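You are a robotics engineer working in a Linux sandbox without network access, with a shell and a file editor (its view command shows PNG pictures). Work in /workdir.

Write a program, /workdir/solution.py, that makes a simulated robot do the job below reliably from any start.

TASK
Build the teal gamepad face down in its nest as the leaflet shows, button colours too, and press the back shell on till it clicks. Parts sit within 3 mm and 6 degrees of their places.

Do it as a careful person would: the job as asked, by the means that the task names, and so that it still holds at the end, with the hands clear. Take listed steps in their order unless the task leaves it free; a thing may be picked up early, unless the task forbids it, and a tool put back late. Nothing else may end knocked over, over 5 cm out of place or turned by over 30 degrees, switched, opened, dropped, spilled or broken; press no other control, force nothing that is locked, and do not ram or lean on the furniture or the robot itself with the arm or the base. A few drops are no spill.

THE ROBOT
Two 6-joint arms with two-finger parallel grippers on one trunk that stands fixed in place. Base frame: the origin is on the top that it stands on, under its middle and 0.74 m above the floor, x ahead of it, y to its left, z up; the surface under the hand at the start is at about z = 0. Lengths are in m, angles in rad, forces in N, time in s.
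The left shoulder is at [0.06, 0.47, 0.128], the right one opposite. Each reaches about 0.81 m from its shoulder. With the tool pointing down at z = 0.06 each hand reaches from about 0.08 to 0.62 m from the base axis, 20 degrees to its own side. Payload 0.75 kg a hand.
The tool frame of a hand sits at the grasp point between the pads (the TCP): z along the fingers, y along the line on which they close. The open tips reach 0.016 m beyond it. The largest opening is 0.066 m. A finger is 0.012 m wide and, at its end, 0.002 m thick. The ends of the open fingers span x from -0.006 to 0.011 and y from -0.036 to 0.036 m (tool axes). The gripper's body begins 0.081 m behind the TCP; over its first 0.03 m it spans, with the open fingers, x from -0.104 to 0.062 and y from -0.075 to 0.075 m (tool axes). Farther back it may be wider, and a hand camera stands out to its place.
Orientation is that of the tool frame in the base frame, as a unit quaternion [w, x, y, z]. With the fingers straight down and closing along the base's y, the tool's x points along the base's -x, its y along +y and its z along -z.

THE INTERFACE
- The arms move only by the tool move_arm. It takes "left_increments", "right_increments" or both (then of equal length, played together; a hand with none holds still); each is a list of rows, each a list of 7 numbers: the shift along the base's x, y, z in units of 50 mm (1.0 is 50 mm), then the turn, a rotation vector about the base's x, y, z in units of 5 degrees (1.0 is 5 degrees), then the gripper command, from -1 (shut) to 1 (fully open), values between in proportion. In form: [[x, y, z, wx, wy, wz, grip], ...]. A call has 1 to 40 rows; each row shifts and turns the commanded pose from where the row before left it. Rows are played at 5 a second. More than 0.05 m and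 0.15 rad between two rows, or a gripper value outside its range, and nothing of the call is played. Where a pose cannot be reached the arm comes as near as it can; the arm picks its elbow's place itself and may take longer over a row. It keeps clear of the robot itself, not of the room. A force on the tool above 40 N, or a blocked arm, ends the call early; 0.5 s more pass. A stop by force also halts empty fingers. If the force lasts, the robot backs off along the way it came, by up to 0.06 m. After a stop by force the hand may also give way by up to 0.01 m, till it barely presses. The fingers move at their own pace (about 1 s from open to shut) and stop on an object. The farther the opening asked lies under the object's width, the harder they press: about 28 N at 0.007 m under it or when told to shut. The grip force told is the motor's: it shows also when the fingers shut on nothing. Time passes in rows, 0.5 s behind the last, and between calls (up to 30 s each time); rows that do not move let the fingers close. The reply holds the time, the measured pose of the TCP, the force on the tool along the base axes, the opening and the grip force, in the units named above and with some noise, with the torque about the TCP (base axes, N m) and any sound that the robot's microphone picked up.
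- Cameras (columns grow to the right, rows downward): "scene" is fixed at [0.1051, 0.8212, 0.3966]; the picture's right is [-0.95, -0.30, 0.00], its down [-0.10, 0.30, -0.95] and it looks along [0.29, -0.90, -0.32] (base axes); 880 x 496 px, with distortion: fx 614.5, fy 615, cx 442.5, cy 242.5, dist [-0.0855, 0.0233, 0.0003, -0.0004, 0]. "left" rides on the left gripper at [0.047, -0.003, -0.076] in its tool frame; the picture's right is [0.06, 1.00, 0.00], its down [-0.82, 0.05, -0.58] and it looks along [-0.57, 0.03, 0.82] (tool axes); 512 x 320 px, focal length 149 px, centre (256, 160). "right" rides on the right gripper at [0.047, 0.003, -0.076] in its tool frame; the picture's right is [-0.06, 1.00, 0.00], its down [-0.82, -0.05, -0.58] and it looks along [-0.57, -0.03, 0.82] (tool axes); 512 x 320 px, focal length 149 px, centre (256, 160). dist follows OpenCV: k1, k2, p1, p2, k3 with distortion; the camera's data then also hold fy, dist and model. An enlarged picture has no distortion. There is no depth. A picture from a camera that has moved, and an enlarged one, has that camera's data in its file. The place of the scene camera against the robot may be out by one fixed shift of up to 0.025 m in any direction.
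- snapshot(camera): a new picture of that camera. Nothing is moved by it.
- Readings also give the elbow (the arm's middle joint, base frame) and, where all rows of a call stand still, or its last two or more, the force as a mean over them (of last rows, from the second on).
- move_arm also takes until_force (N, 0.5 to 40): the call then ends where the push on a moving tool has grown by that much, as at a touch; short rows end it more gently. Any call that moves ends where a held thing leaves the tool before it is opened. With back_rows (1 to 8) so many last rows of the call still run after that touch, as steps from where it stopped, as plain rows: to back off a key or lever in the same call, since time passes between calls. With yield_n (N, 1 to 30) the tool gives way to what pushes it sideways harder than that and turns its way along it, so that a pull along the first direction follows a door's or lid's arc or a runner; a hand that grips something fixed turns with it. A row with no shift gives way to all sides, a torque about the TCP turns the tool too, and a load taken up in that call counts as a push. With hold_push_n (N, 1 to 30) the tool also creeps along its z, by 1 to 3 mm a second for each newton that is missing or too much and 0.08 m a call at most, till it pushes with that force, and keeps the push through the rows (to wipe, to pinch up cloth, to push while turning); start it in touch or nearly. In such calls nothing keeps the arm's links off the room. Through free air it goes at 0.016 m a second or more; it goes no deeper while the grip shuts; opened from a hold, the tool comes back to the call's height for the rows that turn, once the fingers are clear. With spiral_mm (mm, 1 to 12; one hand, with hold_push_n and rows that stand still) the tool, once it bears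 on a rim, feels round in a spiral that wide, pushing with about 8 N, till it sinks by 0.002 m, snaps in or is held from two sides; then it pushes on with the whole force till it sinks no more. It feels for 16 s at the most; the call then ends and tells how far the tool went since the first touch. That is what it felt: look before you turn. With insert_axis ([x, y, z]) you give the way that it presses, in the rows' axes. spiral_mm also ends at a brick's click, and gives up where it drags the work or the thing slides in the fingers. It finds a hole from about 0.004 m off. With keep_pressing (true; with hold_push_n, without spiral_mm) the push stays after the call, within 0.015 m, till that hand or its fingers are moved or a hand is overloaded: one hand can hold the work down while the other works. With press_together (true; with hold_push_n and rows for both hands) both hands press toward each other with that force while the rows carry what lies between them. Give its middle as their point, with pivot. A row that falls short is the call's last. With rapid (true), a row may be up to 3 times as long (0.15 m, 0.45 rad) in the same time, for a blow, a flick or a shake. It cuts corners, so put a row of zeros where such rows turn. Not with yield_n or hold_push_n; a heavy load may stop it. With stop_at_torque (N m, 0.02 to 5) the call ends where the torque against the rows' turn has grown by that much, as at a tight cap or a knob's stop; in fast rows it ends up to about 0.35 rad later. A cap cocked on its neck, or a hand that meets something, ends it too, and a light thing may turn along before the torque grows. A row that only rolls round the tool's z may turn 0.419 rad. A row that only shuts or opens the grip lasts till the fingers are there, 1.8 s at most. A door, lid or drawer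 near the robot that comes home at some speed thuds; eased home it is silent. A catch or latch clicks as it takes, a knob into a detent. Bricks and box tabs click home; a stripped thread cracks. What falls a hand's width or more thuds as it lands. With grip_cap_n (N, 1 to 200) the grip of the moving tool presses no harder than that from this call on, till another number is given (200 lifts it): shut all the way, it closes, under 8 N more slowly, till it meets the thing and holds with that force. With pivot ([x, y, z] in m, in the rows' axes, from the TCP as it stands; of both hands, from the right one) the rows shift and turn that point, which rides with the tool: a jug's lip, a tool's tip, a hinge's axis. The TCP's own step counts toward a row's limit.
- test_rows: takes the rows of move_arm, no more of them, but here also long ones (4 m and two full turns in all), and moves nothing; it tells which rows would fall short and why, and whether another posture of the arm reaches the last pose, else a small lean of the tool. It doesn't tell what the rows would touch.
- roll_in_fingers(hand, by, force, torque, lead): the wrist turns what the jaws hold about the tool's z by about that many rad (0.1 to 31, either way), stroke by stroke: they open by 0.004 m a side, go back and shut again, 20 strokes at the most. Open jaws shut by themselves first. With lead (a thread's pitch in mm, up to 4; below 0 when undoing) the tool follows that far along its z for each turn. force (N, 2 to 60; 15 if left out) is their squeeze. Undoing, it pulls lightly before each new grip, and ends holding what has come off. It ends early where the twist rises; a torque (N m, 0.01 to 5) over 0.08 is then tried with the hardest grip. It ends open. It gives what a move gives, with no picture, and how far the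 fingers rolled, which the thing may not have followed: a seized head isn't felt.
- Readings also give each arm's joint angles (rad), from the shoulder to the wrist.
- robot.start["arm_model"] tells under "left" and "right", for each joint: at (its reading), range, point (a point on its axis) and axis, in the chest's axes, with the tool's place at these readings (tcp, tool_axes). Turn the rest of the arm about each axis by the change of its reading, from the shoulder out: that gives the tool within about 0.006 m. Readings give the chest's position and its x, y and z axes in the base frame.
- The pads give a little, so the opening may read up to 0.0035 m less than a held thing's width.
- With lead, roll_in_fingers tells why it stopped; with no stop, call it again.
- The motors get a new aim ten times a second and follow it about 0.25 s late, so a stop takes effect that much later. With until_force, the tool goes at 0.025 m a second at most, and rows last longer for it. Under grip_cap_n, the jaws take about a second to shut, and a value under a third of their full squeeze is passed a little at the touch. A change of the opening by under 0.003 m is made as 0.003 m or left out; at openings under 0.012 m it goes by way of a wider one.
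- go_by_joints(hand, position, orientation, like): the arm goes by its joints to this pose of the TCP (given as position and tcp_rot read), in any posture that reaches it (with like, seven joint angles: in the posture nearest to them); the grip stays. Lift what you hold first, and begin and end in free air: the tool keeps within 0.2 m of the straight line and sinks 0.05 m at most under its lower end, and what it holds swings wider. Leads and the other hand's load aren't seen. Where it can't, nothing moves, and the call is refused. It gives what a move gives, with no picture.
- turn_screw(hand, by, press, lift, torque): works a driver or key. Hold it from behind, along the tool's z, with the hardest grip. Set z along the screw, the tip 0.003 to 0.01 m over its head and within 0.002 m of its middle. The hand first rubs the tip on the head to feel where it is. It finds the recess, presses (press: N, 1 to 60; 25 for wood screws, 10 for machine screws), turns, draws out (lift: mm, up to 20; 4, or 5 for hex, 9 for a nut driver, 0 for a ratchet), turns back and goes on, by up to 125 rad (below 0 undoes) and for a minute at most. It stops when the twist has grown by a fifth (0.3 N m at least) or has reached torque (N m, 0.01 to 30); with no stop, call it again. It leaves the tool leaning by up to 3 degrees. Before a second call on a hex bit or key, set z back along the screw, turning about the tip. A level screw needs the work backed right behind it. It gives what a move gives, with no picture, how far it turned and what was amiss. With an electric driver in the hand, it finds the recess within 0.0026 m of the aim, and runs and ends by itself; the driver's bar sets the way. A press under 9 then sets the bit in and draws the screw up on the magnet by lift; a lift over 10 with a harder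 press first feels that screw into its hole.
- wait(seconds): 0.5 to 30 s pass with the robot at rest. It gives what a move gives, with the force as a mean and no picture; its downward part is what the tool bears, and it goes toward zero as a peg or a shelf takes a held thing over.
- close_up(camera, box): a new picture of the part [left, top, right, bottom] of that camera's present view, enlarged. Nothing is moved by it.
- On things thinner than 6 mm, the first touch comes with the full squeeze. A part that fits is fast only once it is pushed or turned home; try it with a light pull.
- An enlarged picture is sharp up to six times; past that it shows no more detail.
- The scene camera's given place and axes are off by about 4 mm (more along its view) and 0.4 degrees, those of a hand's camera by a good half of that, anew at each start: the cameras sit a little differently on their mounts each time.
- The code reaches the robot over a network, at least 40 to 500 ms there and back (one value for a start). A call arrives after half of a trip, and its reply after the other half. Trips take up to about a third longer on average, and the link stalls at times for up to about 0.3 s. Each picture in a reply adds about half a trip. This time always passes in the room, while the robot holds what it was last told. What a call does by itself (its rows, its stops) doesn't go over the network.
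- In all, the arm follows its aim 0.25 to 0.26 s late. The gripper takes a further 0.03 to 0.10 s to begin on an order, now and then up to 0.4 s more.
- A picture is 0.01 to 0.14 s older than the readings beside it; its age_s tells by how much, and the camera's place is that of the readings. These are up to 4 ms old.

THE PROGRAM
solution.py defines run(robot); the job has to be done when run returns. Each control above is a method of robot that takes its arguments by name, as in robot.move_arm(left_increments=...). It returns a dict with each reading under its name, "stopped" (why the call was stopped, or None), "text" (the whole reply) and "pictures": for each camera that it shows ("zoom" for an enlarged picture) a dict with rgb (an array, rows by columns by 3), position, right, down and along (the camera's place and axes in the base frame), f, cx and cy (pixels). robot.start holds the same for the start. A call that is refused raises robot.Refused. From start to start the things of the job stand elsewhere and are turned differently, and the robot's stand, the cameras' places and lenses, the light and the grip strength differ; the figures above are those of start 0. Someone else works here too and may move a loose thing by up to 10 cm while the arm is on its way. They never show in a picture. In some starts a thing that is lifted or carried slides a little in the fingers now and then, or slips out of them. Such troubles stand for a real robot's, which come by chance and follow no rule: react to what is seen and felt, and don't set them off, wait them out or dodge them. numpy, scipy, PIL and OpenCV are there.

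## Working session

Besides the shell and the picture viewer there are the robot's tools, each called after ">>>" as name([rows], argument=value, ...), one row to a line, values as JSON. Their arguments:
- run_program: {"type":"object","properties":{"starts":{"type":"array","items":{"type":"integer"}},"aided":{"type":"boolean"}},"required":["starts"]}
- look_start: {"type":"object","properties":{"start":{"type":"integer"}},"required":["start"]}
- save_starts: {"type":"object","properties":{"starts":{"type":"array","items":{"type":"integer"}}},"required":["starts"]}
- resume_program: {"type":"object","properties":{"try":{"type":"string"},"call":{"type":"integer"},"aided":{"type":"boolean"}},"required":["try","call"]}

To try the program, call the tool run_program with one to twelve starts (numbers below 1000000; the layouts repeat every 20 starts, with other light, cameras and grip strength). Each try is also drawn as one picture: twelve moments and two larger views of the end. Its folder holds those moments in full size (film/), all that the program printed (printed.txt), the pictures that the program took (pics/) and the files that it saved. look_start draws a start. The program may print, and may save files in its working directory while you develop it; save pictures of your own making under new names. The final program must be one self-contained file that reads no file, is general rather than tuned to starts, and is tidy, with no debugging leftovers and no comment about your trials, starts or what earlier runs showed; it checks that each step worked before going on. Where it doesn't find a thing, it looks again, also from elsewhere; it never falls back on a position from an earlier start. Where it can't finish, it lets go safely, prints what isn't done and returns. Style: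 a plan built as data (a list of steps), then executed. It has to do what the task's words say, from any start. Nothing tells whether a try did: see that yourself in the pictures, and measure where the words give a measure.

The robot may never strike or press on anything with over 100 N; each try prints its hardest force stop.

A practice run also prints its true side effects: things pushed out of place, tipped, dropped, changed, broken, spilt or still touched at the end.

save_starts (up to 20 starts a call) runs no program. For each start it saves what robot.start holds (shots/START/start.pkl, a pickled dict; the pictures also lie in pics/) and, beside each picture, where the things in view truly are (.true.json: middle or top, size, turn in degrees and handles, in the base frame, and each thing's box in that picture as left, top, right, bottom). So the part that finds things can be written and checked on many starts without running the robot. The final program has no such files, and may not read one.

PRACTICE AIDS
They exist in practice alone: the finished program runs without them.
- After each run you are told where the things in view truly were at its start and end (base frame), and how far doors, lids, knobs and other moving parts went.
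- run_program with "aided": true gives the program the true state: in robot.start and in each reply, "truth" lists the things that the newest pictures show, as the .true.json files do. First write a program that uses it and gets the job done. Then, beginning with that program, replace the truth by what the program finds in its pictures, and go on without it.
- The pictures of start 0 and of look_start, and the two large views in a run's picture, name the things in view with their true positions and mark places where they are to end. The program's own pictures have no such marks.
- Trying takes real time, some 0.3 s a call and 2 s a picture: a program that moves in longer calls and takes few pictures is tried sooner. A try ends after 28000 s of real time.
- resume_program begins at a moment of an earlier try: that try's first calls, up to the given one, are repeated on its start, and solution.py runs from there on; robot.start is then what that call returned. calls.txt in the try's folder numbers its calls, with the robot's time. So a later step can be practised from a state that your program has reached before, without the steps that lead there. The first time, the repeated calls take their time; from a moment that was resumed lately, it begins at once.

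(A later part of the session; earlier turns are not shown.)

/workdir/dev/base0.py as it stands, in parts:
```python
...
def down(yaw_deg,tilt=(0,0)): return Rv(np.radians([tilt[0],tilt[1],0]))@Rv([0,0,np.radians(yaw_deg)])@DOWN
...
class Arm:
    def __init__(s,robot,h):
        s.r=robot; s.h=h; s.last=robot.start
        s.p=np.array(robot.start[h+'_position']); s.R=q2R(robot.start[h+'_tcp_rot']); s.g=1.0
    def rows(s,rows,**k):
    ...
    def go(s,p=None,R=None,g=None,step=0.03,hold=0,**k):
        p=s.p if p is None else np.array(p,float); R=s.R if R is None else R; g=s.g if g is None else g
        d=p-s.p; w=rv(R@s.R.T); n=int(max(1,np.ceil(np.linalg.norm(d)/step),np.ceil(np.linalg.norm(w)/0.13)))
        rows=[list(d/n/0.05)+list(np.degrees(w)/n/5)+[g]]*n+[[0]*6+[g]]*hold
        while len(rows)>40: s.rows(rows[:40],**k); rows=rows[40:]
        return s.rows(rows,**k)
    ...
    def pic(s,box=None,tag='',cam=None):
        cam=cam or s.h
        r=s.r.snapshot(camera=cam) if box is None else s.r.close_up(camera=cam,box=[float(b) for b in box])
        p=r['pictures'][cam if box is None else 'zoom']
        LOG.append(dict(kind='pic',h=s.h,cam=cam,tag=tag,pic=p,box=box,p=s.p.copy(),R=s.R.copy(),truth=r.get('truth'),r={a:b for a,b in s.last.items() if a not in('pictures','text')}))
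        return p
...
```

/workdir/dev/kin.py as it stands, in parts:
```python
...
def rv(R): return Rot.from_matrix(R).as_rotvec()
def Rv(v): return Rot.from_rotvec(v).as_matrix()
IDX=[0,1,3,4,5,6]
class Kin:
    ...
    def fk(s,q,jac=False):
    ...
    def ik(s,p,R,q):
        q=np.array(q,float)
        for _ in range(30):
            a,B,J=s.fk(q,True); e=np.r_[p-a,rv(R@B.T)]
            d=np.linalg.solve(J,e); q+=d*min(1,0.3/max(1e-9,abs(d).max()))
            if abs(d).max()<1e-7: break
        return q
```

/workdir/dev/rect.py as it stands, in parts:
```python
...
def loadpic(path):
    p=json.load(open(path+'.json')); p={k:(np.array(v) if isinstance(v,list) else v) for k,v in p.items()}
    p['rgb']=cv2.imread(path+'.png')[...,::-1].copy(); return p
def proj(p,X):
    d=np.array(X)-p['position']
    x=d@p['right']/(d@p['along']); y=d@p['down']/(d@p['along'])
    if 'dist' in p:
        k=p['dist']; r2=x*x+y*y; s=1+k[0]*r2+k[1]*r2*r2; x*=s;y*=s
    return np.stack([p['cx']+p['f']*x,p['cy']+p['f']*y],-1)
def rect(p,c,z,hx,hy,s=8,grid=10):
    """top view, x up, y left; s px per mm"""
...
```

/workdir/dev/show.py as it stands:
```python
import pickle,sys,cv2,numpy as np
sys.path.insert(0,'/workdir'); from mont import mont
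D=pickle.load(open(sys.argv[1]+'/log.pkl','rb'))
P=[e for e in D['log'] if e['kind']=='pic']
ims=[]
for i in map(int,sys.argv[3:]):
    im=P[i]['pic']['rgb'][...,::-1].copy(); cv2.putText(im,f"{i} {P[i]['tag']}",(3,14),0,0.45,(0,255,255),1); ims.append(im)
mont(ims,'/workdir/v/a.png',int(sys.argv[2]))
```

View /workdir/v/a.png

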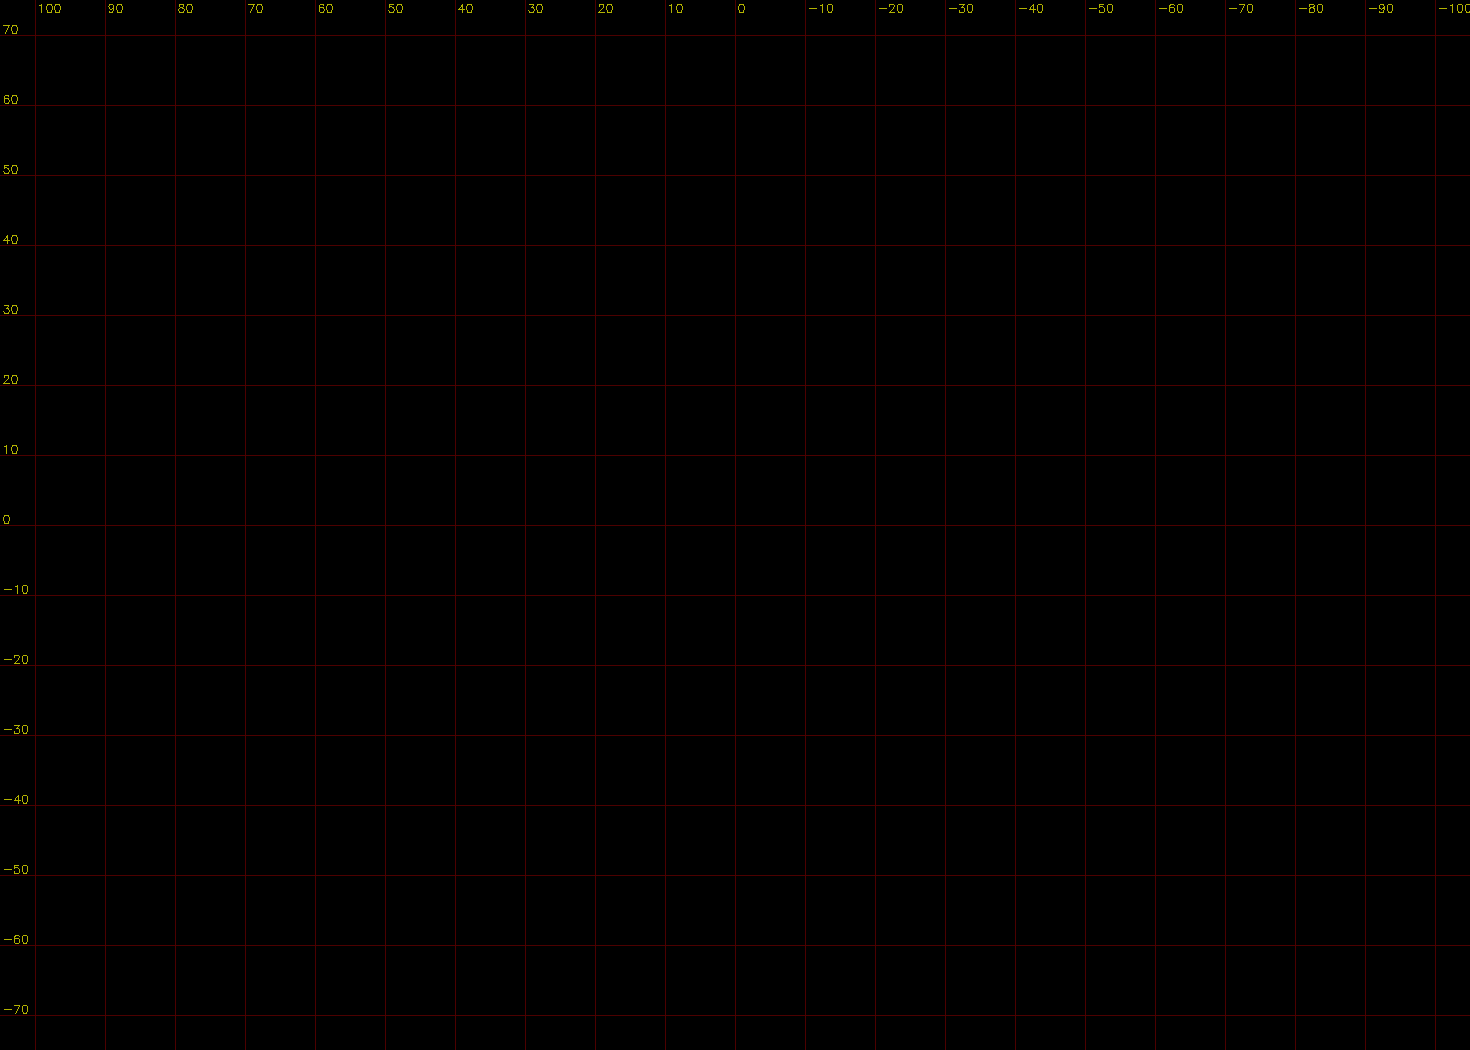

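```bash
cd /workdir/dev; ls ../runs/004_start6/pics; cat ../runs/004_start6/pics/00[56]_zoom.json;  python3 -c "
from rect import *
p=loadpic('../runs/004_start6/pics/006_zoom'); print(proj(p,[0.278,0,0.024]))
cv2.imwrite('../v/a.png',rect(p,[0.278,0],0.024,75,105,s=7))"
```

```text
000_left.json
000_left.png
000_right.json
000_right.png
000_scene.json
000_scene.png
002_zoom.json
002_zoom.png
003_zoom.json
003_zoom.png
004_zoom.json
004_zoom.png
005_zoom.json
005_zoom.png
006_zoom.json
006_zoom.png
007_zoom.json
007_zoom.png
{"position": [-0.0344, 0.0705, 0.9178], "right": [-0.1109, -0.9938, 0.0], "down": [-0.9319, 0.1039, -0.3475], "along": [0.3454, -0.0385, -0.9377], "f": 3338.3, "cx": 14.8, "cy": 1162.9, "age_s": 0.079}{"position": [-0.0344, 0.0705, 0.9178], "right": [-0.1109, -0.9938, 0.0], "down": [-0.9319, 0.1039, -0.3475], "along": [0.3454, -0.0385, -0.9377], "f": 3487.1, "cx": 268.4, "cy": 170.9, "age_s": 0.09}[398.57902821 215.53929646]
```

View /workdir/v/a.png

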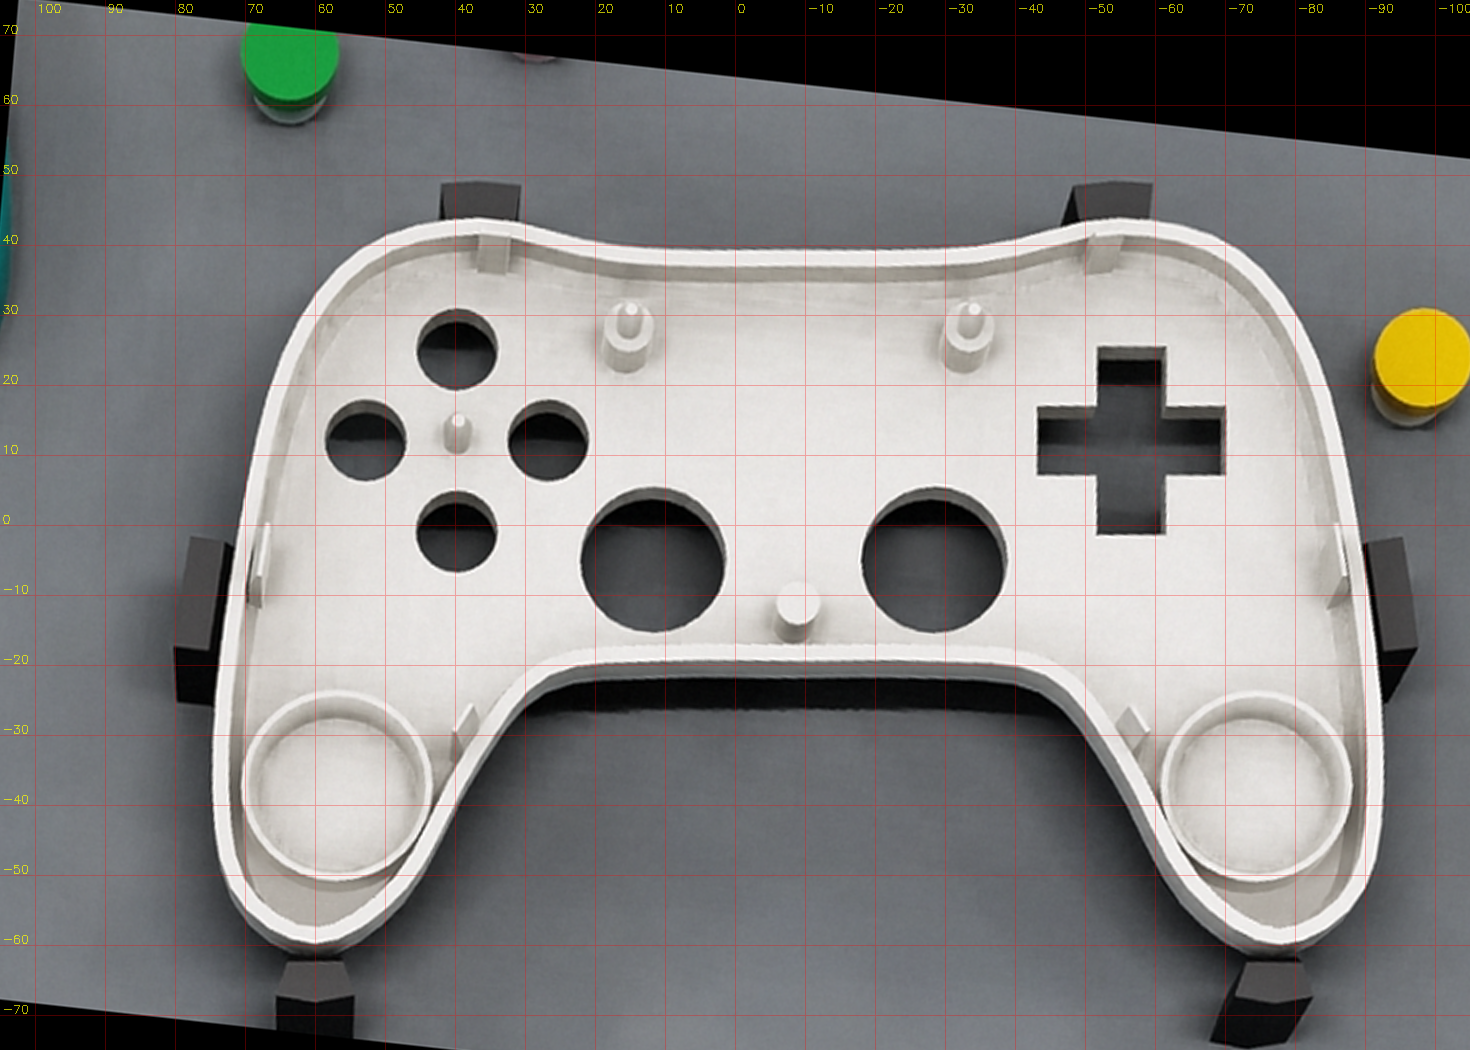

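```bash
cd /workdir/dev; cat > a2.py <<'E'
import pickle,sys; from kin import *
np.set_printoptions(precision=1,suppress=True,linewidth=200,formatter={'float':lambda x:f'{x:5.1f}'})
D=pickle.load(open(sys.argv[1]+'/log.pkl','rb')); K=Kin(D['start'],'left')
DQ=[];TA=[];Q=[]
for i,e in enumerate(D['log']):
    if e['h']!='left': continue
    r=e['r']; q=np.array(r['left_joint angles'])[IDX]
    qc=K.ik(e['p'],e['R'],q); pf,Rf,J=K.fk(q,True)
    tau=J.T@np.r_[r['left_wrist_force'],r['left_torque']]
    DQ.append(q-qc);TA.append(tau);Q.append(q)
DQ=np.array(DQ);TA=np.array(TA);Q=np.array(Q)
for j in range(6):
    A=np.c_[DQ[:,j],np.ones(len(DQ))]; c=np.linalg.lstsq(A,TA[:,j],rcond=None)[0]
    print(j,'kp %.1f zero at %.1f mrad, resid %.3f Nm, tau range %.2f %.2f'%(c[0],-c[1]/c[0]*1e3,(A@c-TA[:,j]).std(),TA[:,j].min(),TA[:,j].max()))
for i in range(66,100): print(i,(Q[i]-Q[0])*1e3,DQ[i]*1e3,TA[i]*10)
E
python3 a2.py ../runs/005_start6
```

```text
0 kp 51.3 zero at 0.0 mrad, resid 0.239 Nm, tau range -0.76 0.65
1 kp -26.7 zero at 14.9 mrad, resid 0.992 Nm, tau range -1.75 2.32
2 kp 263.5 zero at 20.2 mrad, resid 0.981 Nm, tau range -3.75 3.88
3 kp 3.6 zero at -12.2 mrad, resid 0.117 Nm, tau range -0.27 0.35
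4 kp -180.8 zero at -9.0 mrad, resid 1.191 Nm, tau range -2.55 2.39
5 kp 3.4 zero at -0.3 mrad, resid 0.023 Nm, tau range -0.08 0.08
66 [  7.0  30.0 -19.0  -4.0  -2.0   6.0] [  3.5  11.5  18.6  -2.8 -11.0   4.4] [ -2.4   8.7  -5.0  -0.8  -8.7   0.2]
67 [  7.0  30.0 -19.0  -4.0   0.0   6.0] [  3.5  12.3  20.6  -2.8 -11.8   4.4] [ -0.6   8.9   1.4   0.1  -4.7   0.4]
68 [  7.0  30.0 -21.0  -4.0   5.0   6.0] [  3.5  13.2  20.7  -2.8  -9.7   4.4] [ -3.1  15.6  11.4  -0.5   0.3   0.2]
69 [  7.0  30.0 -21.0  -4.0   5.0   6.0] [  3.5  14.0  22.7  -2.8 -12.5   4.4] [  3.3  12.4   3.3   1.4  -4.7   0.0]
70 [  5.0  28.0 -21.0  -4.0   9.0   6.0] [  1.5  12.8  24.8  -2.8 -11.4   4.4] [  2.2  14.4  10.9   1.2   0.3   0.1]
71 [  5.0  28.0 -23.0  -4.0  12.0   6.0] [  1.5  13.6  24.9  -2.8 -11.3   4.4] [  3.5  22.7  22.4   1.8   5.3   0.4]
72 [  5.0  28.0 -25.0  -4.0  14.0   6.0] [  1.5  14.3  25.0  -2.8 -12.2   4.4] [  1.9  20.0  15.3   1.0   1.2   0.3]
73 [  5.0  28.0 -25.0  -4.0  14.0   6.0] [  1.5  13.6  22.9  -2.8  -9.3   4.4] [  0.6  13.4   7.0   0.4  -1.6   0.3]
74 [  5.0  28.0 -25.0  -4.0  14.0   6.0] [  1.5  12.8  20.8  -2.8  -6.4   4.4] [  0.5  11.7   5.2   0.3  -1.6   0.1]
75 [  5.0  28.0 -25.0  -4.0  14.0   6.0] [  1.5  12.0  18.7  -2.8  -3.5   4.4] [  1.3   4.6  -7.9   0.6  -7.0   0.2]
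76 [  5.0  26.0 -25.0  -4.0  12.0   6.0] [  1.5   9.2  16.7  -2.8  -2.7   4.4] [ -0.3   1.8  -8.8   0.0  -6.4   0.4]
77 [  5.0  26.0 -23.0  -4.0   7.0   6.0] [  1.5   8.3  16.6  -2.8  -4.8   4.4] [ -2.0  -4.2 -28.3  -1.2 -19.1  -0.4]
78 [  5.0  26.0 -23.0  -4.0   7.0   6.0] [  1.5   7.5  14.6  -2.8  -2.0   4.4] [  2.2  -3.6 -16.1   1.1  -9.6  -0.2]
79 [  5.0  26.0 -23.0  -4.0   4.0   6.0] [  1.5   6.7  12.6  -2.8  -2.1   4.4] [  0.0  -7.1 -22.9  -0.1 -13.6   0.4]
80 [  5.0  26.0 -23.0  -4.0   2.0   6.0] [  1.5   5.8  10.6  -2.8  -1.3   4.4] [ -0.7  -7.9 -19.8  -0.1 -10.6  -0.1]
81 [  5.0  26.0 -19.0  -4.0  -3.0   6.0] [  1.5   5.0  12.6  -2.8  -3.4   4.4] [  1.0  -6.8 -24.1   0.3 -14.5  -0.2]
82 [  5.0  26.0 -18.0  -4.0  -5.0   6.0] [  1.5   4.1  11.6  -2.8  -2.6   4.4] [  0.0  -4.2 -10.0  -0.0  -4.5   0.3]
83 [  5.0  26.0 -18.0  -4.0  -7.0   6.0] [  1.5   3.2   9.7  -2.8  -1.8   4.4] [  0.4  -7.6 -15.6  -0.0  -7.3  -0.0]
84 [  5.0  26.0 -12.0  -4.0 -12.0   6.0] [  1.5   2.4  13.7  -2.8  -4.0   4.4] [ -0.2  -9.0 -23.3   0.5 -12.8   0.4]
85 [  5.0  26.0 -12.0  -4.0 -12.0   6.0] [  1.5   1.5  11.8  -2.8  -1.1   4.4] [ -0.7  -2.8  -6.8  -0.2  -2.9  -0.1]
86 [  5.0  26.0 -11.0  -4.0 -16.0   6.0] [  1.5   0.6  10.9  -2.8  -2.3   4.4] [  0.8 -11.5 -21.5   0.8 -10.2   0.2]
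87 [  5.0  26.0  -6.0  -4.0 -19.0   6.0] [  1.5  -0.4  14.0  -2.8  -2.5   4.4] [  1.7  -4.3  -7.3   1.4  -2.3   0.6]
88 [  5.0  26.0  -6.0  -4.0 -23.0   6.0] [  1.5  -1.3  12.1  -2.8  -3.7   4.4] [ -0.7 -12.2 -15.3  -0.5  -4.9  -0.0]
89 [  5.0  26.0  -4.0  -4.0 -23.0   6.0] [  1.5  -0.4  16.0  -2.8  -6.5   4.4] [  1.2 -10.6 -22.5   0.9 -11.5   0.1]
90 [  5.0  26.0  -4.0  -4.0 -23.0   6.0] [  1.5   0.6  17.9  -2.8  -9.3   4.4] [  3.4   1.5   4.6   1.3   1.7   0.2]
91 [  5.0  26.0  -4.0  -4.0 -21.0   6.0] [  1.5   1.5  19.8  -2.8 -10.1   4.4] [ -0.5  10.2  11.0  -0.0   2.1   0.0]
92 [  5.0  26.0  -4.0  -4.0 -19.0   6.0] [  1.5   2.4  21.7  -2.8 -11.0   4.4] [  1.8   8.1  10.0   1.0   2.9   0.1]
93 [  5.0  26.0  -4.0  -4.0 -17.0   6.0] [  1.5   3.2  23.7  -2.8 -11.8   4.4] [  0.1   9.8   8.5   0.6   0.4   0.2]
94 [  5.0  25.0  -4.0  -4.0 -17.0   6.0] [  1.5   3.1  25.6  -2.8 -14.6   4.4] [  0.5  11.7   8.0   0.4  -0.8   0.0]
95 [  5.0  25.0  -4.0  -4.0 -14.0   6.0] [  1.5   4.0  27.6  -2.8 -14.4   4.4] [  6.2   3.7   4.1   2.5   0.0   0.1]
96 [  5.0  25.0  -6.0  -4.0 -10.0   6.0] [  1.5   4.8  27.6  -2.8 -13.3   4.4] [  1.9  23.2  24.2   1.0   6.6  -0.1]
97 [  5.0  25.0  -6.0  -4.0 -10.0   6.0] [  1.5   4.8  27.6  -2.8 -13.3   4.4] [ -0.8  14.6  16.1  -0.3   4.5   0.1]
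98 [  5.0  25.0  -7.0  -4.0  -9.0   6.0] [  1.5   4.8  26.6  -2.8 -12.3   4.4] [  3.6   9.9  10.4   1.9   2.4   0.1]
99 [  5.0  25.0  -9.0  -4.0  -9.0   6.0] [  1.5   4.8  24.6  -2.8 -12.3   4.4] [ -0.9   7.5  10.6  -0.5   3.9   0.1]
```

```bash
cd /workdir/dev; cat > ba.py <<'E'
import pickle,sys,cv2,numpy as np
from kin import *
from scipy.interpolate import CubicSpline
from scipy.optimize import least_squares
import scipy.sparse as sp
np.set_printoptions(precision=2,suppress=True,linewidth=200)
# outline in rect coordinates (x,y) left half, read off the picture; converted below
O=np.array([(39.5,-8.3),(39.5,3),(39.8,16),(41.6,26),(43.8,37),(42.3,48),(37.3,56.5),(28,63),(14,68),(0,70.6),(-18,73.2),(-36,74.6),(-47,74),(-55,70.6),(-59.7,60.5),(-55.5,51.5),(-47,45),(-37,39.3),(-27.5,32.8),(-21,25),(-19.4,14),(-19.3,2),(-19.3,-8.3)])
O=np.c_[(O[:,0]-2.8-12.1)/1.007,(O[:,1]+8.3+0.35)/1.007]; O[0,1]=0;O[-1,1]=0
def outline(O,n=200):
    C=np.vstack([O,(O[1:-1]*[1,-1])[::-1],O[:1]])
    s=CubicSpline(S0,C,bc_type='periodic'); t=np.linspace(0,S0[-1],n,endpoint=False); return s(t),s(t,1)
C0=np.vstack([O,(O[1:-1]*[1,-1])[::-1],O[:1]]); S0=np.r_[0,np.cumsum(np.linalg.norm(np.diff(C0,axis=0),axis=1))]
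NO=outline(O)[1]
on=CubicSpline(S0,C0,bc_type='periodic')(S0[:len(O)],1); on=np.c_[on[:,1],-on[:,0]]; on/=np.linalg.norm(on,axis=1)[:,None]
def circ(c,r,z,n):
    a=-np.arange(n)*2*np.pi/n; return np.c_[c[0]+r*np.cos(a),c[1]+r*np.sin(a),a*0+z],np.c_[np.sin(a),-np.cos(a),a*0]
def poly(V,z,k):
    P=[];T=[]
    for a,b in zip(V,np.roll(V,-1,0)):
        for f in (np.arange(k)+1)/(k+1): P.append([*(a+(b-a)*f),z]);T.append([*(b-a),0])
    return np.array(P),np.array(T)
ZF=25.
names='d rb sx sy rs ca cb zr'.split()
s0=np.r_[13,5.65,-17,20,10.3,13.3,4.85,33,np.zeros(len(O))]
def model(s):
    d,rb,sx,sy,rs,ca,cb,zr=s[:8]; L=[]
    for a,b in((1,0),(-1,0),(0,1),(0,-1)): L.append(circ((a*d,48+b*d),rb,ZF,20))
    for g in(1,-1): L.append(circ((sx,g*sy),rs,ZF,32))
    V=np.array([(ca,cb),(ca,-cb),(cb,-cb),(cb,-ca),(-cb,-ca),(-cb,-cb),(-ca,-cb),(-ca,cb),(-cb,cb),(-cb,ca),(cb,ca),(cb,cb)])+[0,-48]
    L.append(poly(V,ZF,4))
    P,T=outline(O+on*s[8:,None]); L.append((np.c_[P,P[:,0]*0+zr],np.c_[T,T[:,0]*0]))
    P=np.vstack([l[0] for l in L]);T=np.vstack([l[1] for l in L]); return P,T/np.linalg.norm(T,axis=1)[:,None]
def pr(v,R,C,P):
    d=(P-C)@R.T; return d[:,:2]/d[:,2:]*v['f']+[v['cx'],v['cy']]
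def match(v,R,C,P,T,reach):
    uv=pr(v,R,C,P); n=pr(v,R,C,P+0.1*T)-uv; n/=np.linalg.norm(n,axis=1)[:,None]; t=n.copy(); n=np.c_[-t[:,1],t[:,0]]
    out=pr(v,R,C,P+0.1*np.c_[T[:,1],-T[:,0],T[:,2]])-uv; n*=np.sign((n*out).sum(1))[:,None]
    k=np.arange(-reach-2,reach+2.01,0.5); prof=0
    for a in(-1,0,1):
        S=(uv[:,None]+n[:,None]*k[:,None]+t[:,None]*a-0.5).astype(np.float32); prof=prof+cv2.remap(v['g'],S[...,0],S[...,1],cv2.INTER_LINEAR)/3
    G=-(prof[:,4:]-prof[:,:-4]); k=k[2:-2]
    sc=G*np.exp(-0.5*(k/reach)**2); i=np.clip(sc.argmax(1),1,len(k)-2); r=np.arange(len(P))
    a,b,c=G[r,i-1],G[r,i],G[r,i+1]; off=k[i]+0.5*np.clip(0.5*(a-c)/np.minimum(a-2*b+c,-1e-6),-1,1)
    ok=(b>18)&(b>=a)&(b>=c)&(uv>3).all(1)&(uv[:,0]<v['g'].shape[1]-3)&(uv[:,1]<v['g'].shape[0]-3)
    return ok,n,uv+n*off[:,None]
def fitpose(v,R,C,P,T,reaches):
    for reach in reaches:
        ok,n,m=match(v,R,C,P,T,reach)
        def f(x): return ((pr(v,R@Rv(x[:3]/100).T,Rv(x[:3]/100)@C+x[3:],P[ok])-m[ok])*n[ok]).sum(1)
        o=least_squares(f,np.zeros(6),loss='cauchy',f_scale=max(0.3,reach/6)); x=o.x
        R,C=R@Rv(x[:3]/100).T,Rv(x[:3]/100)@C+x[3:]
    return R,C,(abs(o.fun)<0.7).sum(),np.median(abs(o.fun))
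def mkview(p):
    v=dict(p); v['g']=p['rgb'].astype(np.float32).mean(2)
    U,_,W=np.linalg.svd(np.array([p['right'],p['down'],p['along']])); v['R']=U@W; v['C']=np.array(p['position'])*1e3
    return v
def coarse(v,R,C,P,T,rng=25):
    g=cv2.GaussianBlur(v['g'],(0,0),1.5); gx=cv2.Sobel(g,cv2.CV_32F,1,0);gy=cv2.Sobel(g,cv2.CV_32F,0,1); m=np.hypot(gx,gy)+40; gx/=m;gy/=m
    best=[]
    for yaw in range(-9,10,3):
      for dz in (-12,-6,0,6,12):
        Q=Rv([0,0,np.radians(yaw)]); R2=R@Q.T; C2=Q@C+[0,0,dz]
        uv=pr(v,R2,C2,P); o=pr(v,R2,C2,P+0.1*np.c_[T[:,1],-T[:,0],T[:,2]])-uv; o/=np.linalg.norm(o,axis=1)[:,None]
        sh=np.stack(np.meshgrid(*[np.arange(-rng,rng+1,2.)]*2),-1).reshape(-1,2)
        S=(uv[None]+sh[:,None]-0.5).astype(np.float32)
        sc=-(cv2.remap(gx,S[...,0],S[...,1],0)*o[:,0]+cv2.remap(gy,S[...,0],S[...,1],0)*o[:,1]).mean(1); i=sc.argmax()
        best.append((sc[i],sh[i],R2,C2))
    _,sh,R2,C2=max(best,key=lambda b:b[0])
    dep=((P-C2)@R2[2]).mean(); return R2,C2-R2.T@np.r_[sh/v['f']*dep,0]
if __name__=='__main__':
    D=pickle.load(open('../runs/006_start6/log.pkl','rb')); E=[e for e in D['log'] if e['kind']=='pic']
    P,T=model(s0); V=[]
    org=np.array([300.7,0,0])
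    for i in range(0,len(E),2):
        v=mkview(E[i]['pic']); z=mkview(E[i+1]['pic'])
        R,C=coarse(v,v['R'],v['C']-org,P,T)
        R,C,n,m=fitpose(v,R,C,P,T,[5,4,3,2,2]); R2,C2,n2,m2=fitpose(z,R,C,P,T,[4,3,2,2])
        v['Rf'],v['Cf'],z['Rf'],z['Cf']=R,C,R2,C2; v['n']=n; z['n']=n2; V+=[v,z]
    s=s0.copy(); W=[z for z in V[1::2] if z['n']>170]; print(len(W))
    for it in range(3):
        P,T=model(s); M=[match(z,z['Rf'],z['Cf'],P,T,2) for z in W]
        def f(x):
            P,_=model(x[:len(s)]); r=[]
            for k,(z,(ok,n,m)) in enumerate(zip(W,M)):
                y=x[len(s)+6*k:][:6]; Q=Rv(y[:3]/100)
                r.append(((pr(z,z['Rf']@Q.T,Q@z['Cf']+y[3:],P[ok])-m[ok])*n[ok]).sum(1))
            return np.concatenate(r)
        N=[m[0].sum() for m in M]; Sp=sp.hstack([np.ones((sum(N),len(s))),sp.block_diag([np.ones((n,6)) for n in N])])
        o=least_squares(f,np.r_[s,np.zeros(6*len(W))],loss='cauchy',f_scale=0.3,jac_sparsity=Sp,max_nfev=30); s=o.x[:len(s)]
        for k,z in enumerate(W):
            y=o.x[len(s)+6*k:][:6]; Q=Rv(y[:3]/100); z['Rf'],z['Cf']=z['Rf']@Q.T,Q@z['Cf']+y[3:]
        print(dict(zip(names,s.round(2).tolist())),np.median(abs(o.fun)))
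    P,T=model(s); OO=O+on*s[8:,None]; print(OO.round(2).tolist()); print(P[-200:].min(0),P[-200:].max(0))
    for i in range(0,len(V),2):
        v,z=V[i],V[i+1]
        for w in(v,z): w['Rf'],w['Cf'],w['n'],w['m']=fitpose(w,z['Rf'],z['Cf'],P,T,[3,2,2])
        tip=lambda w,k:w['C'+k]+w['R'+k][2]*88
        print(i,v['n'],z['n'],'%.2f'%z['m'],'tip',tip(z,'f')+org-tip(z,''),'rot',np.degrees(rv(z['Rf'].T@z['R'])),'| full-zoom',tip(v,'f')-tip(z,'f'),np.degrees(rv(v['Rf'].T@z['Rf'])))
    pickle.dump((s,[{k:w[k] for k in('R','C','Rf','Cf','n')} for w in V]),open('ba.pkl','wb'))
E
time python3 ba.py
```

```text
36
{'d': 13.0, 'rb': 5.6, 'sx': -16.99, 'sy': 20.0, 'rs': 10.2, 'ca': 13.27, 'cb': 4.77, 'zr': 32.95} 0.12050467135435995
{'d': 13.0, 'rb': 5.6, 'sx': -17.0, 'sy': 20.0, 'rs': 10.2, 'ca': 13.27, 'cb': 4.77, 'zr': 32.98} 0.10460119978770795
{'d': 13.0, 'rb': 5.59, 'sx': -17.01, 'sy': 20.0, 'rs': 10.2, 'ca': 13.27, 'cb': 4.77, 'zr': 33.0} 0.1022332086131377
[[24.11, 0.0], [24.16, 11.57], [24.65, 24.49], [26.72, 34.36], [28.64, 45.34], [26.87, 56.14], [22.04, 64.51], [13.03, 71.19], [-0.87, 76.2], [-14.76, 78.94], [-32.63, 81.66], [-50.55, 82.71], [-61.41, 81.74], [-68.88, 78.06], [-74.04, 68.67], [-70.37, 59.32], [-62.05, 52.3], [-51.92, 46.98], [-42.18, 41.08], [-35.6, 33.44], [-34.3, 22.49], [-33.99, 10.58], [-34.17, 0.0]]
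[-74.01 -82.71  33.  ] [28.65 82.71 33.  ]
0 317 364 0.08 tip [1.91 6.36 0.35] rot [0.03 2.54 0.37] | full-zoom [ 4.43 -0.08 -1.04] [0.02 1.73 0.01]
2 303 320 0.09 tip [1.2  6.35 0.47] rot [0.02 2.33 0.89] | full-zoom [ 1.02 -0.32 -0.31] [ 0.16  0.63 -0.  ]
4 292 306 0.09 tip [ 0.83  6.26 -0.16] rot [-0.18  2.35  1.28] | full-zoom [ 0.04 -0.01 -0.05] [0.   0.06 0.01]
6 302 326 0.08 tip [2.46 6.17 0.51] rot [0.08 2.46 0.55] | full-zoom [ 0.11 -0.01 -0.18] [0.07 0.08 0.02]
8 306 311 0.09 tip [2.03 5.83 0.43] rot [0.16 2.71 0.9 ] | full-zoom [ 0.57  0.07 -0.34] [-0.08  0.38  0.03]
10 315 308 0.11 tip [1.93 6.84 0.31] rot [-0.14  2.63  0.78] | full-zoom [ 0.88 -0.53 -0.13] [0.29 0.57 0.01]
12 338 347 0.10 tip [2.06 6.64 1.01] rot [-0.08  2.55  0.74] | full-zoom [ 0.28 -0.37 -0.24] [0.25 0.14 0.05]
14 324 338 0.11 tip [1.73 6.59 0.34] rot [-0.11  2.41  1.28] | full-zoom [ 0.03 -0.13 -0.06] [0.15 0.05 0.05]
16 309 320 0.09 tip [1.96 6.61 0.54] rot [-0.12  2.46  0.71] | full-zoom [-0.43 -0.21 -0.28] [ 0.16 -0.28  0.01]
18 314 345 0.09 tip [2.02 6.39 0.67] rot [-0.02  2.3   0.7 ] | full-zoom [-0.42 -0.17 -0.08] [ 0.13 -0.26  0.04]
20 332 350 0.09 tip [1.95 6.46 0.43] rot [-0.06  2.6   0.73] | full-zoom [ 0.43 -0.39 -0.24] [0.24 0.23 0.02]
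22 312 324 0.12 tip [3.79 7.28 4.47] rot [-0.63  2.31 -0.52] | full-zoom [ 1.34 -0.4  -1.12] [0.16 0.74 0.04]
24 289 283 0.13 tip [ 2.91  9.14 -2.98] rot [0.6  2.16 1.58] | full-zoom [ 0.52 -0.   -0.07] [-0.01  0.4   0.  ]
26 316 341 0.07 tip [2.36 5.59 0.74] rot [-0.41  2.25  1.15] | full-zoom [ 1.16 -0.43 -0.1 ] [ 0.23  0.7  -0.03]
28 293 319 0.09 tip [2.73 6.29 1.09] rot [ 0.16  2.42 -0.04] | full-zoom [ 1.28  0.05 -0.98] [-0.09  0.75 -0.06]
30 317 350 0.11 tip [2.88 6.06 3.73] rot [-0.52  2.42 -0.38] | full-zoom [ 7.41  2.14 -3.62] [-0.61  2.15  0.13]
32 281 305 0.09 tip [ 2.07  6.62 -1.37] rot [0.39 2.52 1.21] | full-zoom [1.06 0.4  0.03] [-0.29  0.71  0.04]
34 341 353 0.09 tip [1.56 6.1  0.44] rot [-0.2   2.58  0.6 ] | full-zoom [ 3.61 -1.05 -0.68] [ 0.39  1.48 -0.02]
36 351 355 0.12 tip [-2.91  9.01 -2.73] rot [ 0.52 -2.58 -1.01] | full-zoom [ 3.59 -0.34 -0.45] [0.1  1.37 0.06]
38 297 306 0.11 tip [-2.81  9.47 -2.71] rot [ 0.51 -2.57 -0.51] | full-zoom [ 0.38  0.01 -0.04] [ 0.01  0.26 -0.01]
40 321 324 0.10 tip [-3.17  9.45 -2.83] rot [ 0.51 -2.54 -0.86] | full-zoom [ 0.04 -0.15 -0.07] [-0.02  0.09  0.02]
42 293 285 0.12 tip [-1.07 14.58 -3.03] rot [ 0.31 -2.46 -0.24] | full-zoom [-0.    0.02 -0.05] [ 0.03 -0.    0.04]
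44 323 344 0.08 tip [ 0.26 15.31 -3.01] rot [ 0.89 -2.32 -0.79] | full-zoom [ 0.87 -0.34 -0.09] [0.17 0.51 0.05]
46 333 337 0.08 tip [-2.11 14.12 -3.08] rot [ 0.17 -2.71 -0.83] | full-zoom [ 1.61 -0.39 -0.09] [0.18 0.88 0.19]
48 323 335 0.08 tip [-2.04 12.78 -3.23] rot [ 0.16 -3.04 -0.85] | full-zoom [ 0.31  0.22 -0.19] [-0.2   0.2   0.02]
50 345 343 0.10 tip [-2.24 12.72 -3.52] rot [ 0.07 -3.08 -0.33] | full-zoom [ 0.05  0.06 -0.07] [-0.07  0.03  0.  ]
52 339 354 0.07 tip [-1.   12.06 -3.39] rot [ 0.37 -3.24 -0.87] | full-zoom [-0.16  0.35 -0.22] [-0.25 -0.09 -0.03]
54 324 341 0.10 tip [-0.21 12.02 -3.62] rot [ 0.6  -3.41 -0.88] | full-zoom [-0.38  0.09 -0.12] [-0.07 -0.22 -0.03]
56 320 332 0.08 tip [-2.16 12.92 -3.32] rot [ 0.21 -2.94 -0.8 ] | full-zoom [0.45 0.37 0.19] [-0.27  0.21 -0.01]
58 311 333 0.11 tip [-2.71 14.96 -7.28] rot [-0.9  -2.23 -1.97] | full-zoom [ 0.86 -0.34 -0.43] [ 0.14  0.44 -0.01]
60 299 324 0.09 tip [-3.54 17.67 -0.14] rot [ 1.66 -1.98  0.38] | full-zoom [0.42 0.03 0.08] [ 0.01  0.34 -0.06]
62 333 337 0.10 tip [-2.44 15.01 -3.47] rot [ 0.91 -2.89 -1.44] | full-zoom [ 0.55 -0.09  0.06] [ 0.03  0.35 -0.03]
64 314 332 0.08 tip [-3.58 13.62 -1.06] rot [ 0.31 -1.67  0.11] | full-zoom [ 0.57  0.24 -0.08] [-0.08  0.34  0.03]
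66 331 355 0.08 tip [ 0.51 14.59 -4.76] rot [-0.08 -1.61 -1.99] | full-zoom [ 6.91 -0.11 -1.63] [-0.05  1.9  -0.06]
68 333 301 0.12 tip [ 0.55 15.12 -2.14] rot [ 1.57 -2.65 -0.35] | full-zoom [ 0.77 -0.33 -0.1 ] [0.2  0.42 0.04]
70 338 364 0.10 tip [-1.4  15.12 -1.82] rot [ 0.71 -2.3  -0.66] | full-zoom [ 1.37  0.02 -0.33] [-0.05  0.63 -0.  ]
real	0m23.212s
user	0m29.977s
sys	0m1.572s
```

```bash
cd /workdir; cat > dev/e3.py <<'E'
def main(robot):
    L=Arm(robot,'left'); R=Arm(robot,'right')
    R.go([0.33,-0.35,0.23])
    L.go([0.30,0.04,0.13],down(0))
    K=Kin(robot.start,'left'); rng=np.random.default_rng(0)
    q0=np.array(L.last['left_joint angles'])[IDX]
    b=np.array([2,0,22,-3,-9,1])*1e-3; w=np.array([4,19,11,4,7,6])*1e-3
    for k in range(130):
        q=np.array(L.last['left_joint angles'])[IDX]
        s=np.where(rng.uniform(-1,1,6)*0.03>q-q0,1,-1)
        act=rng.uniform(0,1,6)<0.7
        qc=q-b+act*s*(w+rng.uniform(-4,9,6)*1e-3)
        p,Rr=K.fk(qc); L.go(p,Rr,step=0.045,hold=0 if k<65 else 3)
E
cat dev/base0.py dev/kin.py dev/e3.py > solution.py
cat > dev/a3.py <<'E'
import pickle,sys,cv2; from kin import *
D=pickle.load(open(sys.argv[1]+'/log.pkl','rb')); K=Kin(D['start'],'left')
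def qest(K,r,h):
    q0=np.array(r[h+'_joint angles'])[IDX]; p,R,J=K.fk(q0,True)
    e=np.array(r[h+'_position'])-p; A=np.vstack([J[:3]/0.07e-3,np.eye(6)/0.3e-3]); return q0+np.linalg.lstsq(A,np.r_[e/0.07e-3,np.zeros(6)],rcond=None)[0]
E=[e for e in D['log'] if e['h']=='left']
Q=np.array([qest(K,e['r'],'left') for e in E]); C=np.array([K.ik(e['p'],e['R'],q) for e,q in zip(E,Q)])
im=np.full((800,1500,3),255,np.uint8)
for j in range(6):
    ox,oy=j%3*500+250,j//3*400+200; e=(C[1:,j]-Q[:-1,j])*1e3; d=np.diff(Q[:,j])*1e3; mid=round((e.max()+e.min())/2); sc=220/(e.max()-mid)
    for t in range(-60,60,5):
        u=int(ox+(t-mid)*sc)
        if abs(u-ox)<245: cv2.line(im,(u,oy-190),(u,oy+190),(220,220,220)); cv2.putText(im,str(t),(u-8,oy+195),0,0.35,0)
    for t in range(-12,13,2): cv2.line(im,(ox-245,oy-t*14),(ox+245,oy-t*14),(220,220,220) if t else 0)
    for k in range(len(e)): cv2.circle(im,(int(ox+(e[k]-mid)*sc),int(oy-d[k]*14)),2,(0,0,255) if k<65 else (255,0,0),-1)
cv2.imwrite('../v/a.png',im)
E
```

```text
(no output)
```

>>> run_program(starts=[6])

```text
start 6: the program ran to its end; ended at 154 s after 132 calls; force stops 0; side effects: none; picture: runs/007_start6/film.png
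truly, at the start (base frame, m): red pad button middle [0.369, 0.036, 0.013], turned -77.0 degrees; yellow pad button middle [0.316, -0.091, 0.013], turned -153.0 degrees; blue pad button middle [0.419, 0.018, 0.013], turned 178.0 degrees; green pad button middle [0.36, 0.072, 0.013], turned -54.0 degrees; direction cross middle [0.189, 0.091, 0.014], turned -79.0 degrees; contact pad middle [0.255, 0.19, 0.016], turned -90.0 degrees; contact pad middle [0.255, 0.25, 0.016], turned -90.0 degrees; main board middle [0.38, -0.185, 0.022], turned -90.0 degrees; flat battery middle [0.295, -0.215, 0.011], turned -90.0 degrees; upright rumble motor middle [0.443, -0.179, 0.013], turned 29.0 degrees; upright rumble motor middle [0.141, -0.037, 0.011], turned -147.0 degrees; teal back shell middle [0.366, 0.195, 0.015], turned -90.0 degrees; front shell middle [0.278, 0.0, 0.032], turned -90.0 degrees; grey work board middle [0.3, 0.0, 0.022], turned -90.0 degrees; teal gamepad leaflet middle [0.565, 0.0, 0.133], turned -90.0 degrees; blue jack plug middle [0.388, -0.426, 0.006], turned -90.0 degrees
truly, at the end (base frame, m): red pad button middle [0.369, 0.036, 0.013], turned -77.0 degrees; yellow pad button middle [0.316, -0.091, 0.013], turned -153.0 degrees; blue pad button middle [0.419, 0.018, 0.013], turned 178.0 degrees; green pad button middle [0.36, 0.072, 0.013], turned -54.0 degrees; direction cross middle [0.189, 0.091, 0.014], turned -79.0 degrees; contact pad middle [0.255, 0.19, 0.016], turned -90.0 degrees; contact pad middle [0.255, 0.25, 0.016], turned -90.0 degrees; main board middle [0.38, -0.185, 0.022], turned -90.0 degrees; flat battery middle [0.295, -0.215, 0.011], turned -90.0 degrees; upright rumble motor middle [0.443, -0.179, 0.013], turned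 29.0 degrees; upright rumble motor middle [0.141, -0.037, 0.011], turned -147.0 degrees; teal back shell middle [0.366, 0.195, 0.015], turned -90.0 degrees; front shell middle [0.278, 0.0, 0.032], turned -90.0 degrees; grey work board middle [0.3, 0.0, 0.022], turned -90.0 degrees; blue jack plug middle [0.388, -0.426, 0.006], turned -90.0 degrees; teal gamepad leaflet middle [0.565, 0.0, 0.133], turned -90.0 degrees
real 106.1
```

```bash
cd /workdir/dev; rm ../v/a.png; python3 a3.py $(ls -d ../runs/* | tail -1)
```

```text
(no output)
```

View /workdir/v/a.png

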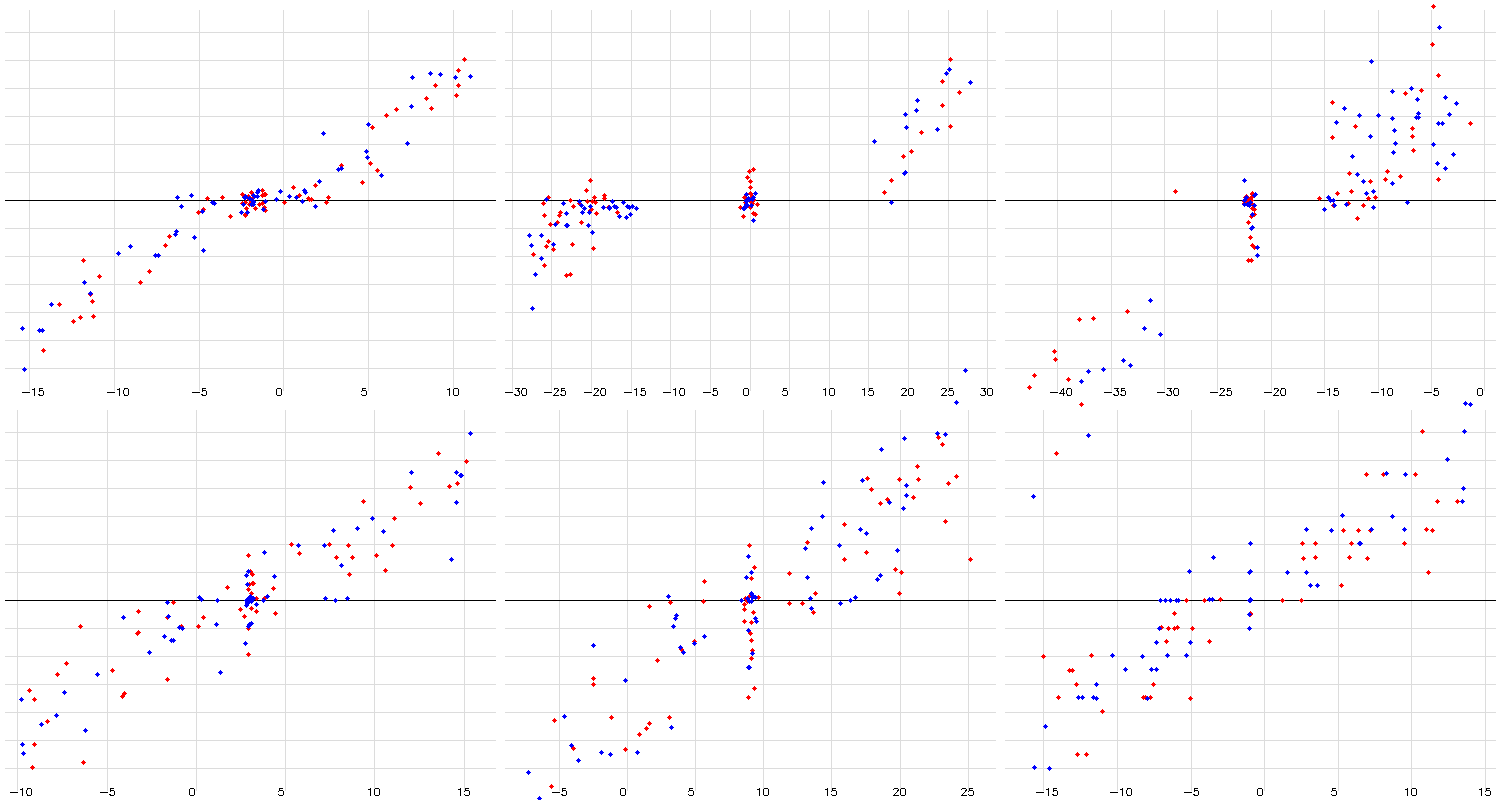

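```bash
cd /workdir; cat > dev/e4.py <<'E'
def box(p,c,r):
    uv=proj(p,c); d=(np.array(c)-p['position'])@p['along']; h=max(r*p['f']/d,p['rgb'].shape[0]/12); w=h*p['rgb'].shape[1]/p['rgb'].shape[0]
    H,W=p['rgb'].shape[:2]; u=np.clip(uv[0],w,W-w) if w<W/2 else W/2; v=np.clip(uv[1],h,H-h) if h<H/2 else H/2
    return [max(0,u-w),max(0,v-h),min(W,u+w),min(H,v+h)]
def main(robot):
    L=Arm(robot,'left'); R=Arm(robot,'right')
    th=[t for t in robot.start['truth'] if 'size' in t]
    sc=robot.start['pictures']['scene']
    def get(n): return [np.array(t['centre']) for t in th if t['name']==n]
    for n,r in (('front shell',0.02),('main board',0.02),('direction cross',0.02),('contact pad',0.02),('teal back shell',0.04),('upright rumble motor',0.02),('blue pad button',0.02)):
        L.pic(box(sc,get(n)[0],r),tag=n,cam='scene')
    for A,n,r,y in ((L,'direction cross',0.022,0),(L,'contact pad',0.024,0),(L,'teal back shell',0.07,0),(R,'upright rumble motor',0.018,0),(R,'red pad button',0.013,0),(R,'flat battery',0.03,0),(R,'main board',0.05,0)):
        c=min(get(n),key=lambda c:c[0])
        if A is R and L.p[1]<0.3: L.go([0.3,0.35,0.2],down(0))
        for tilt,back,up in ((0,0.0,0.05),(-35,0.02,0.045)):
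            if r>0.04: up+=0.03; back+=0.03
            A.go(A.p*[1,1,0]+[0,0,0.14]); A.go([c[0]-back,c[1],0.14],down(y,(0,tilt))); A.go([c[0]-back,c[1],c[2]+up+0.01],hold=1)
            p=A.pic(tag=n); A.pic(box(p,c,r*1.2),tag=n)
E
cat dev/base0.py dev/kin.py dev/e4.py > solution.py
```

```text
(no output)
```

>>> run_program(starts=[0], aided=true)

```text
start 0: the program ran to its end; ended at 63 s after 78 calls; force stops 0; side effects: none; picture: runs/008_start0/film.png
truly, at the start (base frame, m): red pad button middle [0.391, -0.117, 0.013], turned 118.0 degrees; yellow pad button middle [0.496, 0.031, 0.007], turned 95.0 degrees; blue pad button middle [0.426, 0.038, 0.013], turned 29.0 degrees; green pad button middle [0.447, -0.016, 0.013], turned 86.0 degrees; direction cross middle [0.234, 0.289, 0.014], turned 38.0 degrees; contact pad middle [0.305, 0.24, 0.016], turned -90.0 degrees; contact pad middle [0.305, 0.3, 0.016], turned -90.0 degrees; main board middle [0.474, -0.123, 0.015], turned -69.0 degrees; flat battery middle [0.345, -0.165, 0.011], turned -90.0 degrees; upright rumble motor middle [0.413, -0.017, 0.017], turned -80.0 degrees; upright rumble motor middle [0.241, -0.096, 0.017], turned 29.0 degrees; teal back shell middle [0.416, 0.245, 0.015], turned -90.0 degrees; front shell middle [0.328, 0.05, 0.032], turned -90.0 degrees; grey work board middle [0.35, 0.05, 0.022], turned -90.0 degrees; teal gamepad leaflet middle [0.615, 0.05, 0.133], turned -90.0 degrees; blue jack plug middle [0.438, -0.376, 0.006], turned -90.0 degrees
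truly, at the end (base frame, m): red pad button middle [0.391, -0.117, 0.013], turned 118.0 degrees; yellow pad button middle [0.496, 0.031, 0.007], turned 95.0 degrees; blue pad button middle [0.426, 0.038, 0.013], turned 29.0 degrees; green pad button middle [0.447, -0.016, 0.013], turned 86.0 degrees; direction cross middle [0.234, 0.289, 0.014], turned 38.0 degrees; contact pad middle [0.305, 0.24, 0.016], turned -90.0 degrees; contact pad middle [0.305, 0.3, 0.016], turned -90.0 degrees; main board middle [0.474, -0.123, 0.015], turned -69.0 degrees; flat battery middle [0.345, -0.165, 0.011], turned -90.0 degrees; upright rumble motor middle [0.413, -0.017, 0.017], turned -80.0 degrees; upright rumble motor middle [0.241, -0.096, 0.017], turned 29.0 degrees; teal back shell middle [0.416, 0.245, 0.015], turned -90.0 degrees; front shell middle [0.328, 0.05, 0.032], turned -90.0 degrees; grey work board middle [0.35, 0.05, 0.022], turned -90.0 degrees; teal gamepad leaflet middle [0.615, 0.05, 0.133], turned -90.0 degrees; blue jack plug middle [0.438, -0.376, 0.006], turned -90.0 degrees
real 71.1
```

```bash
cd /workdir; rm v/a.png; python3 dev/show.py $(ls -d runs/* | tail -1) 3 8 10 12 14 16 18 20 22 24 26 32 34
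```

```text
(no output)
```

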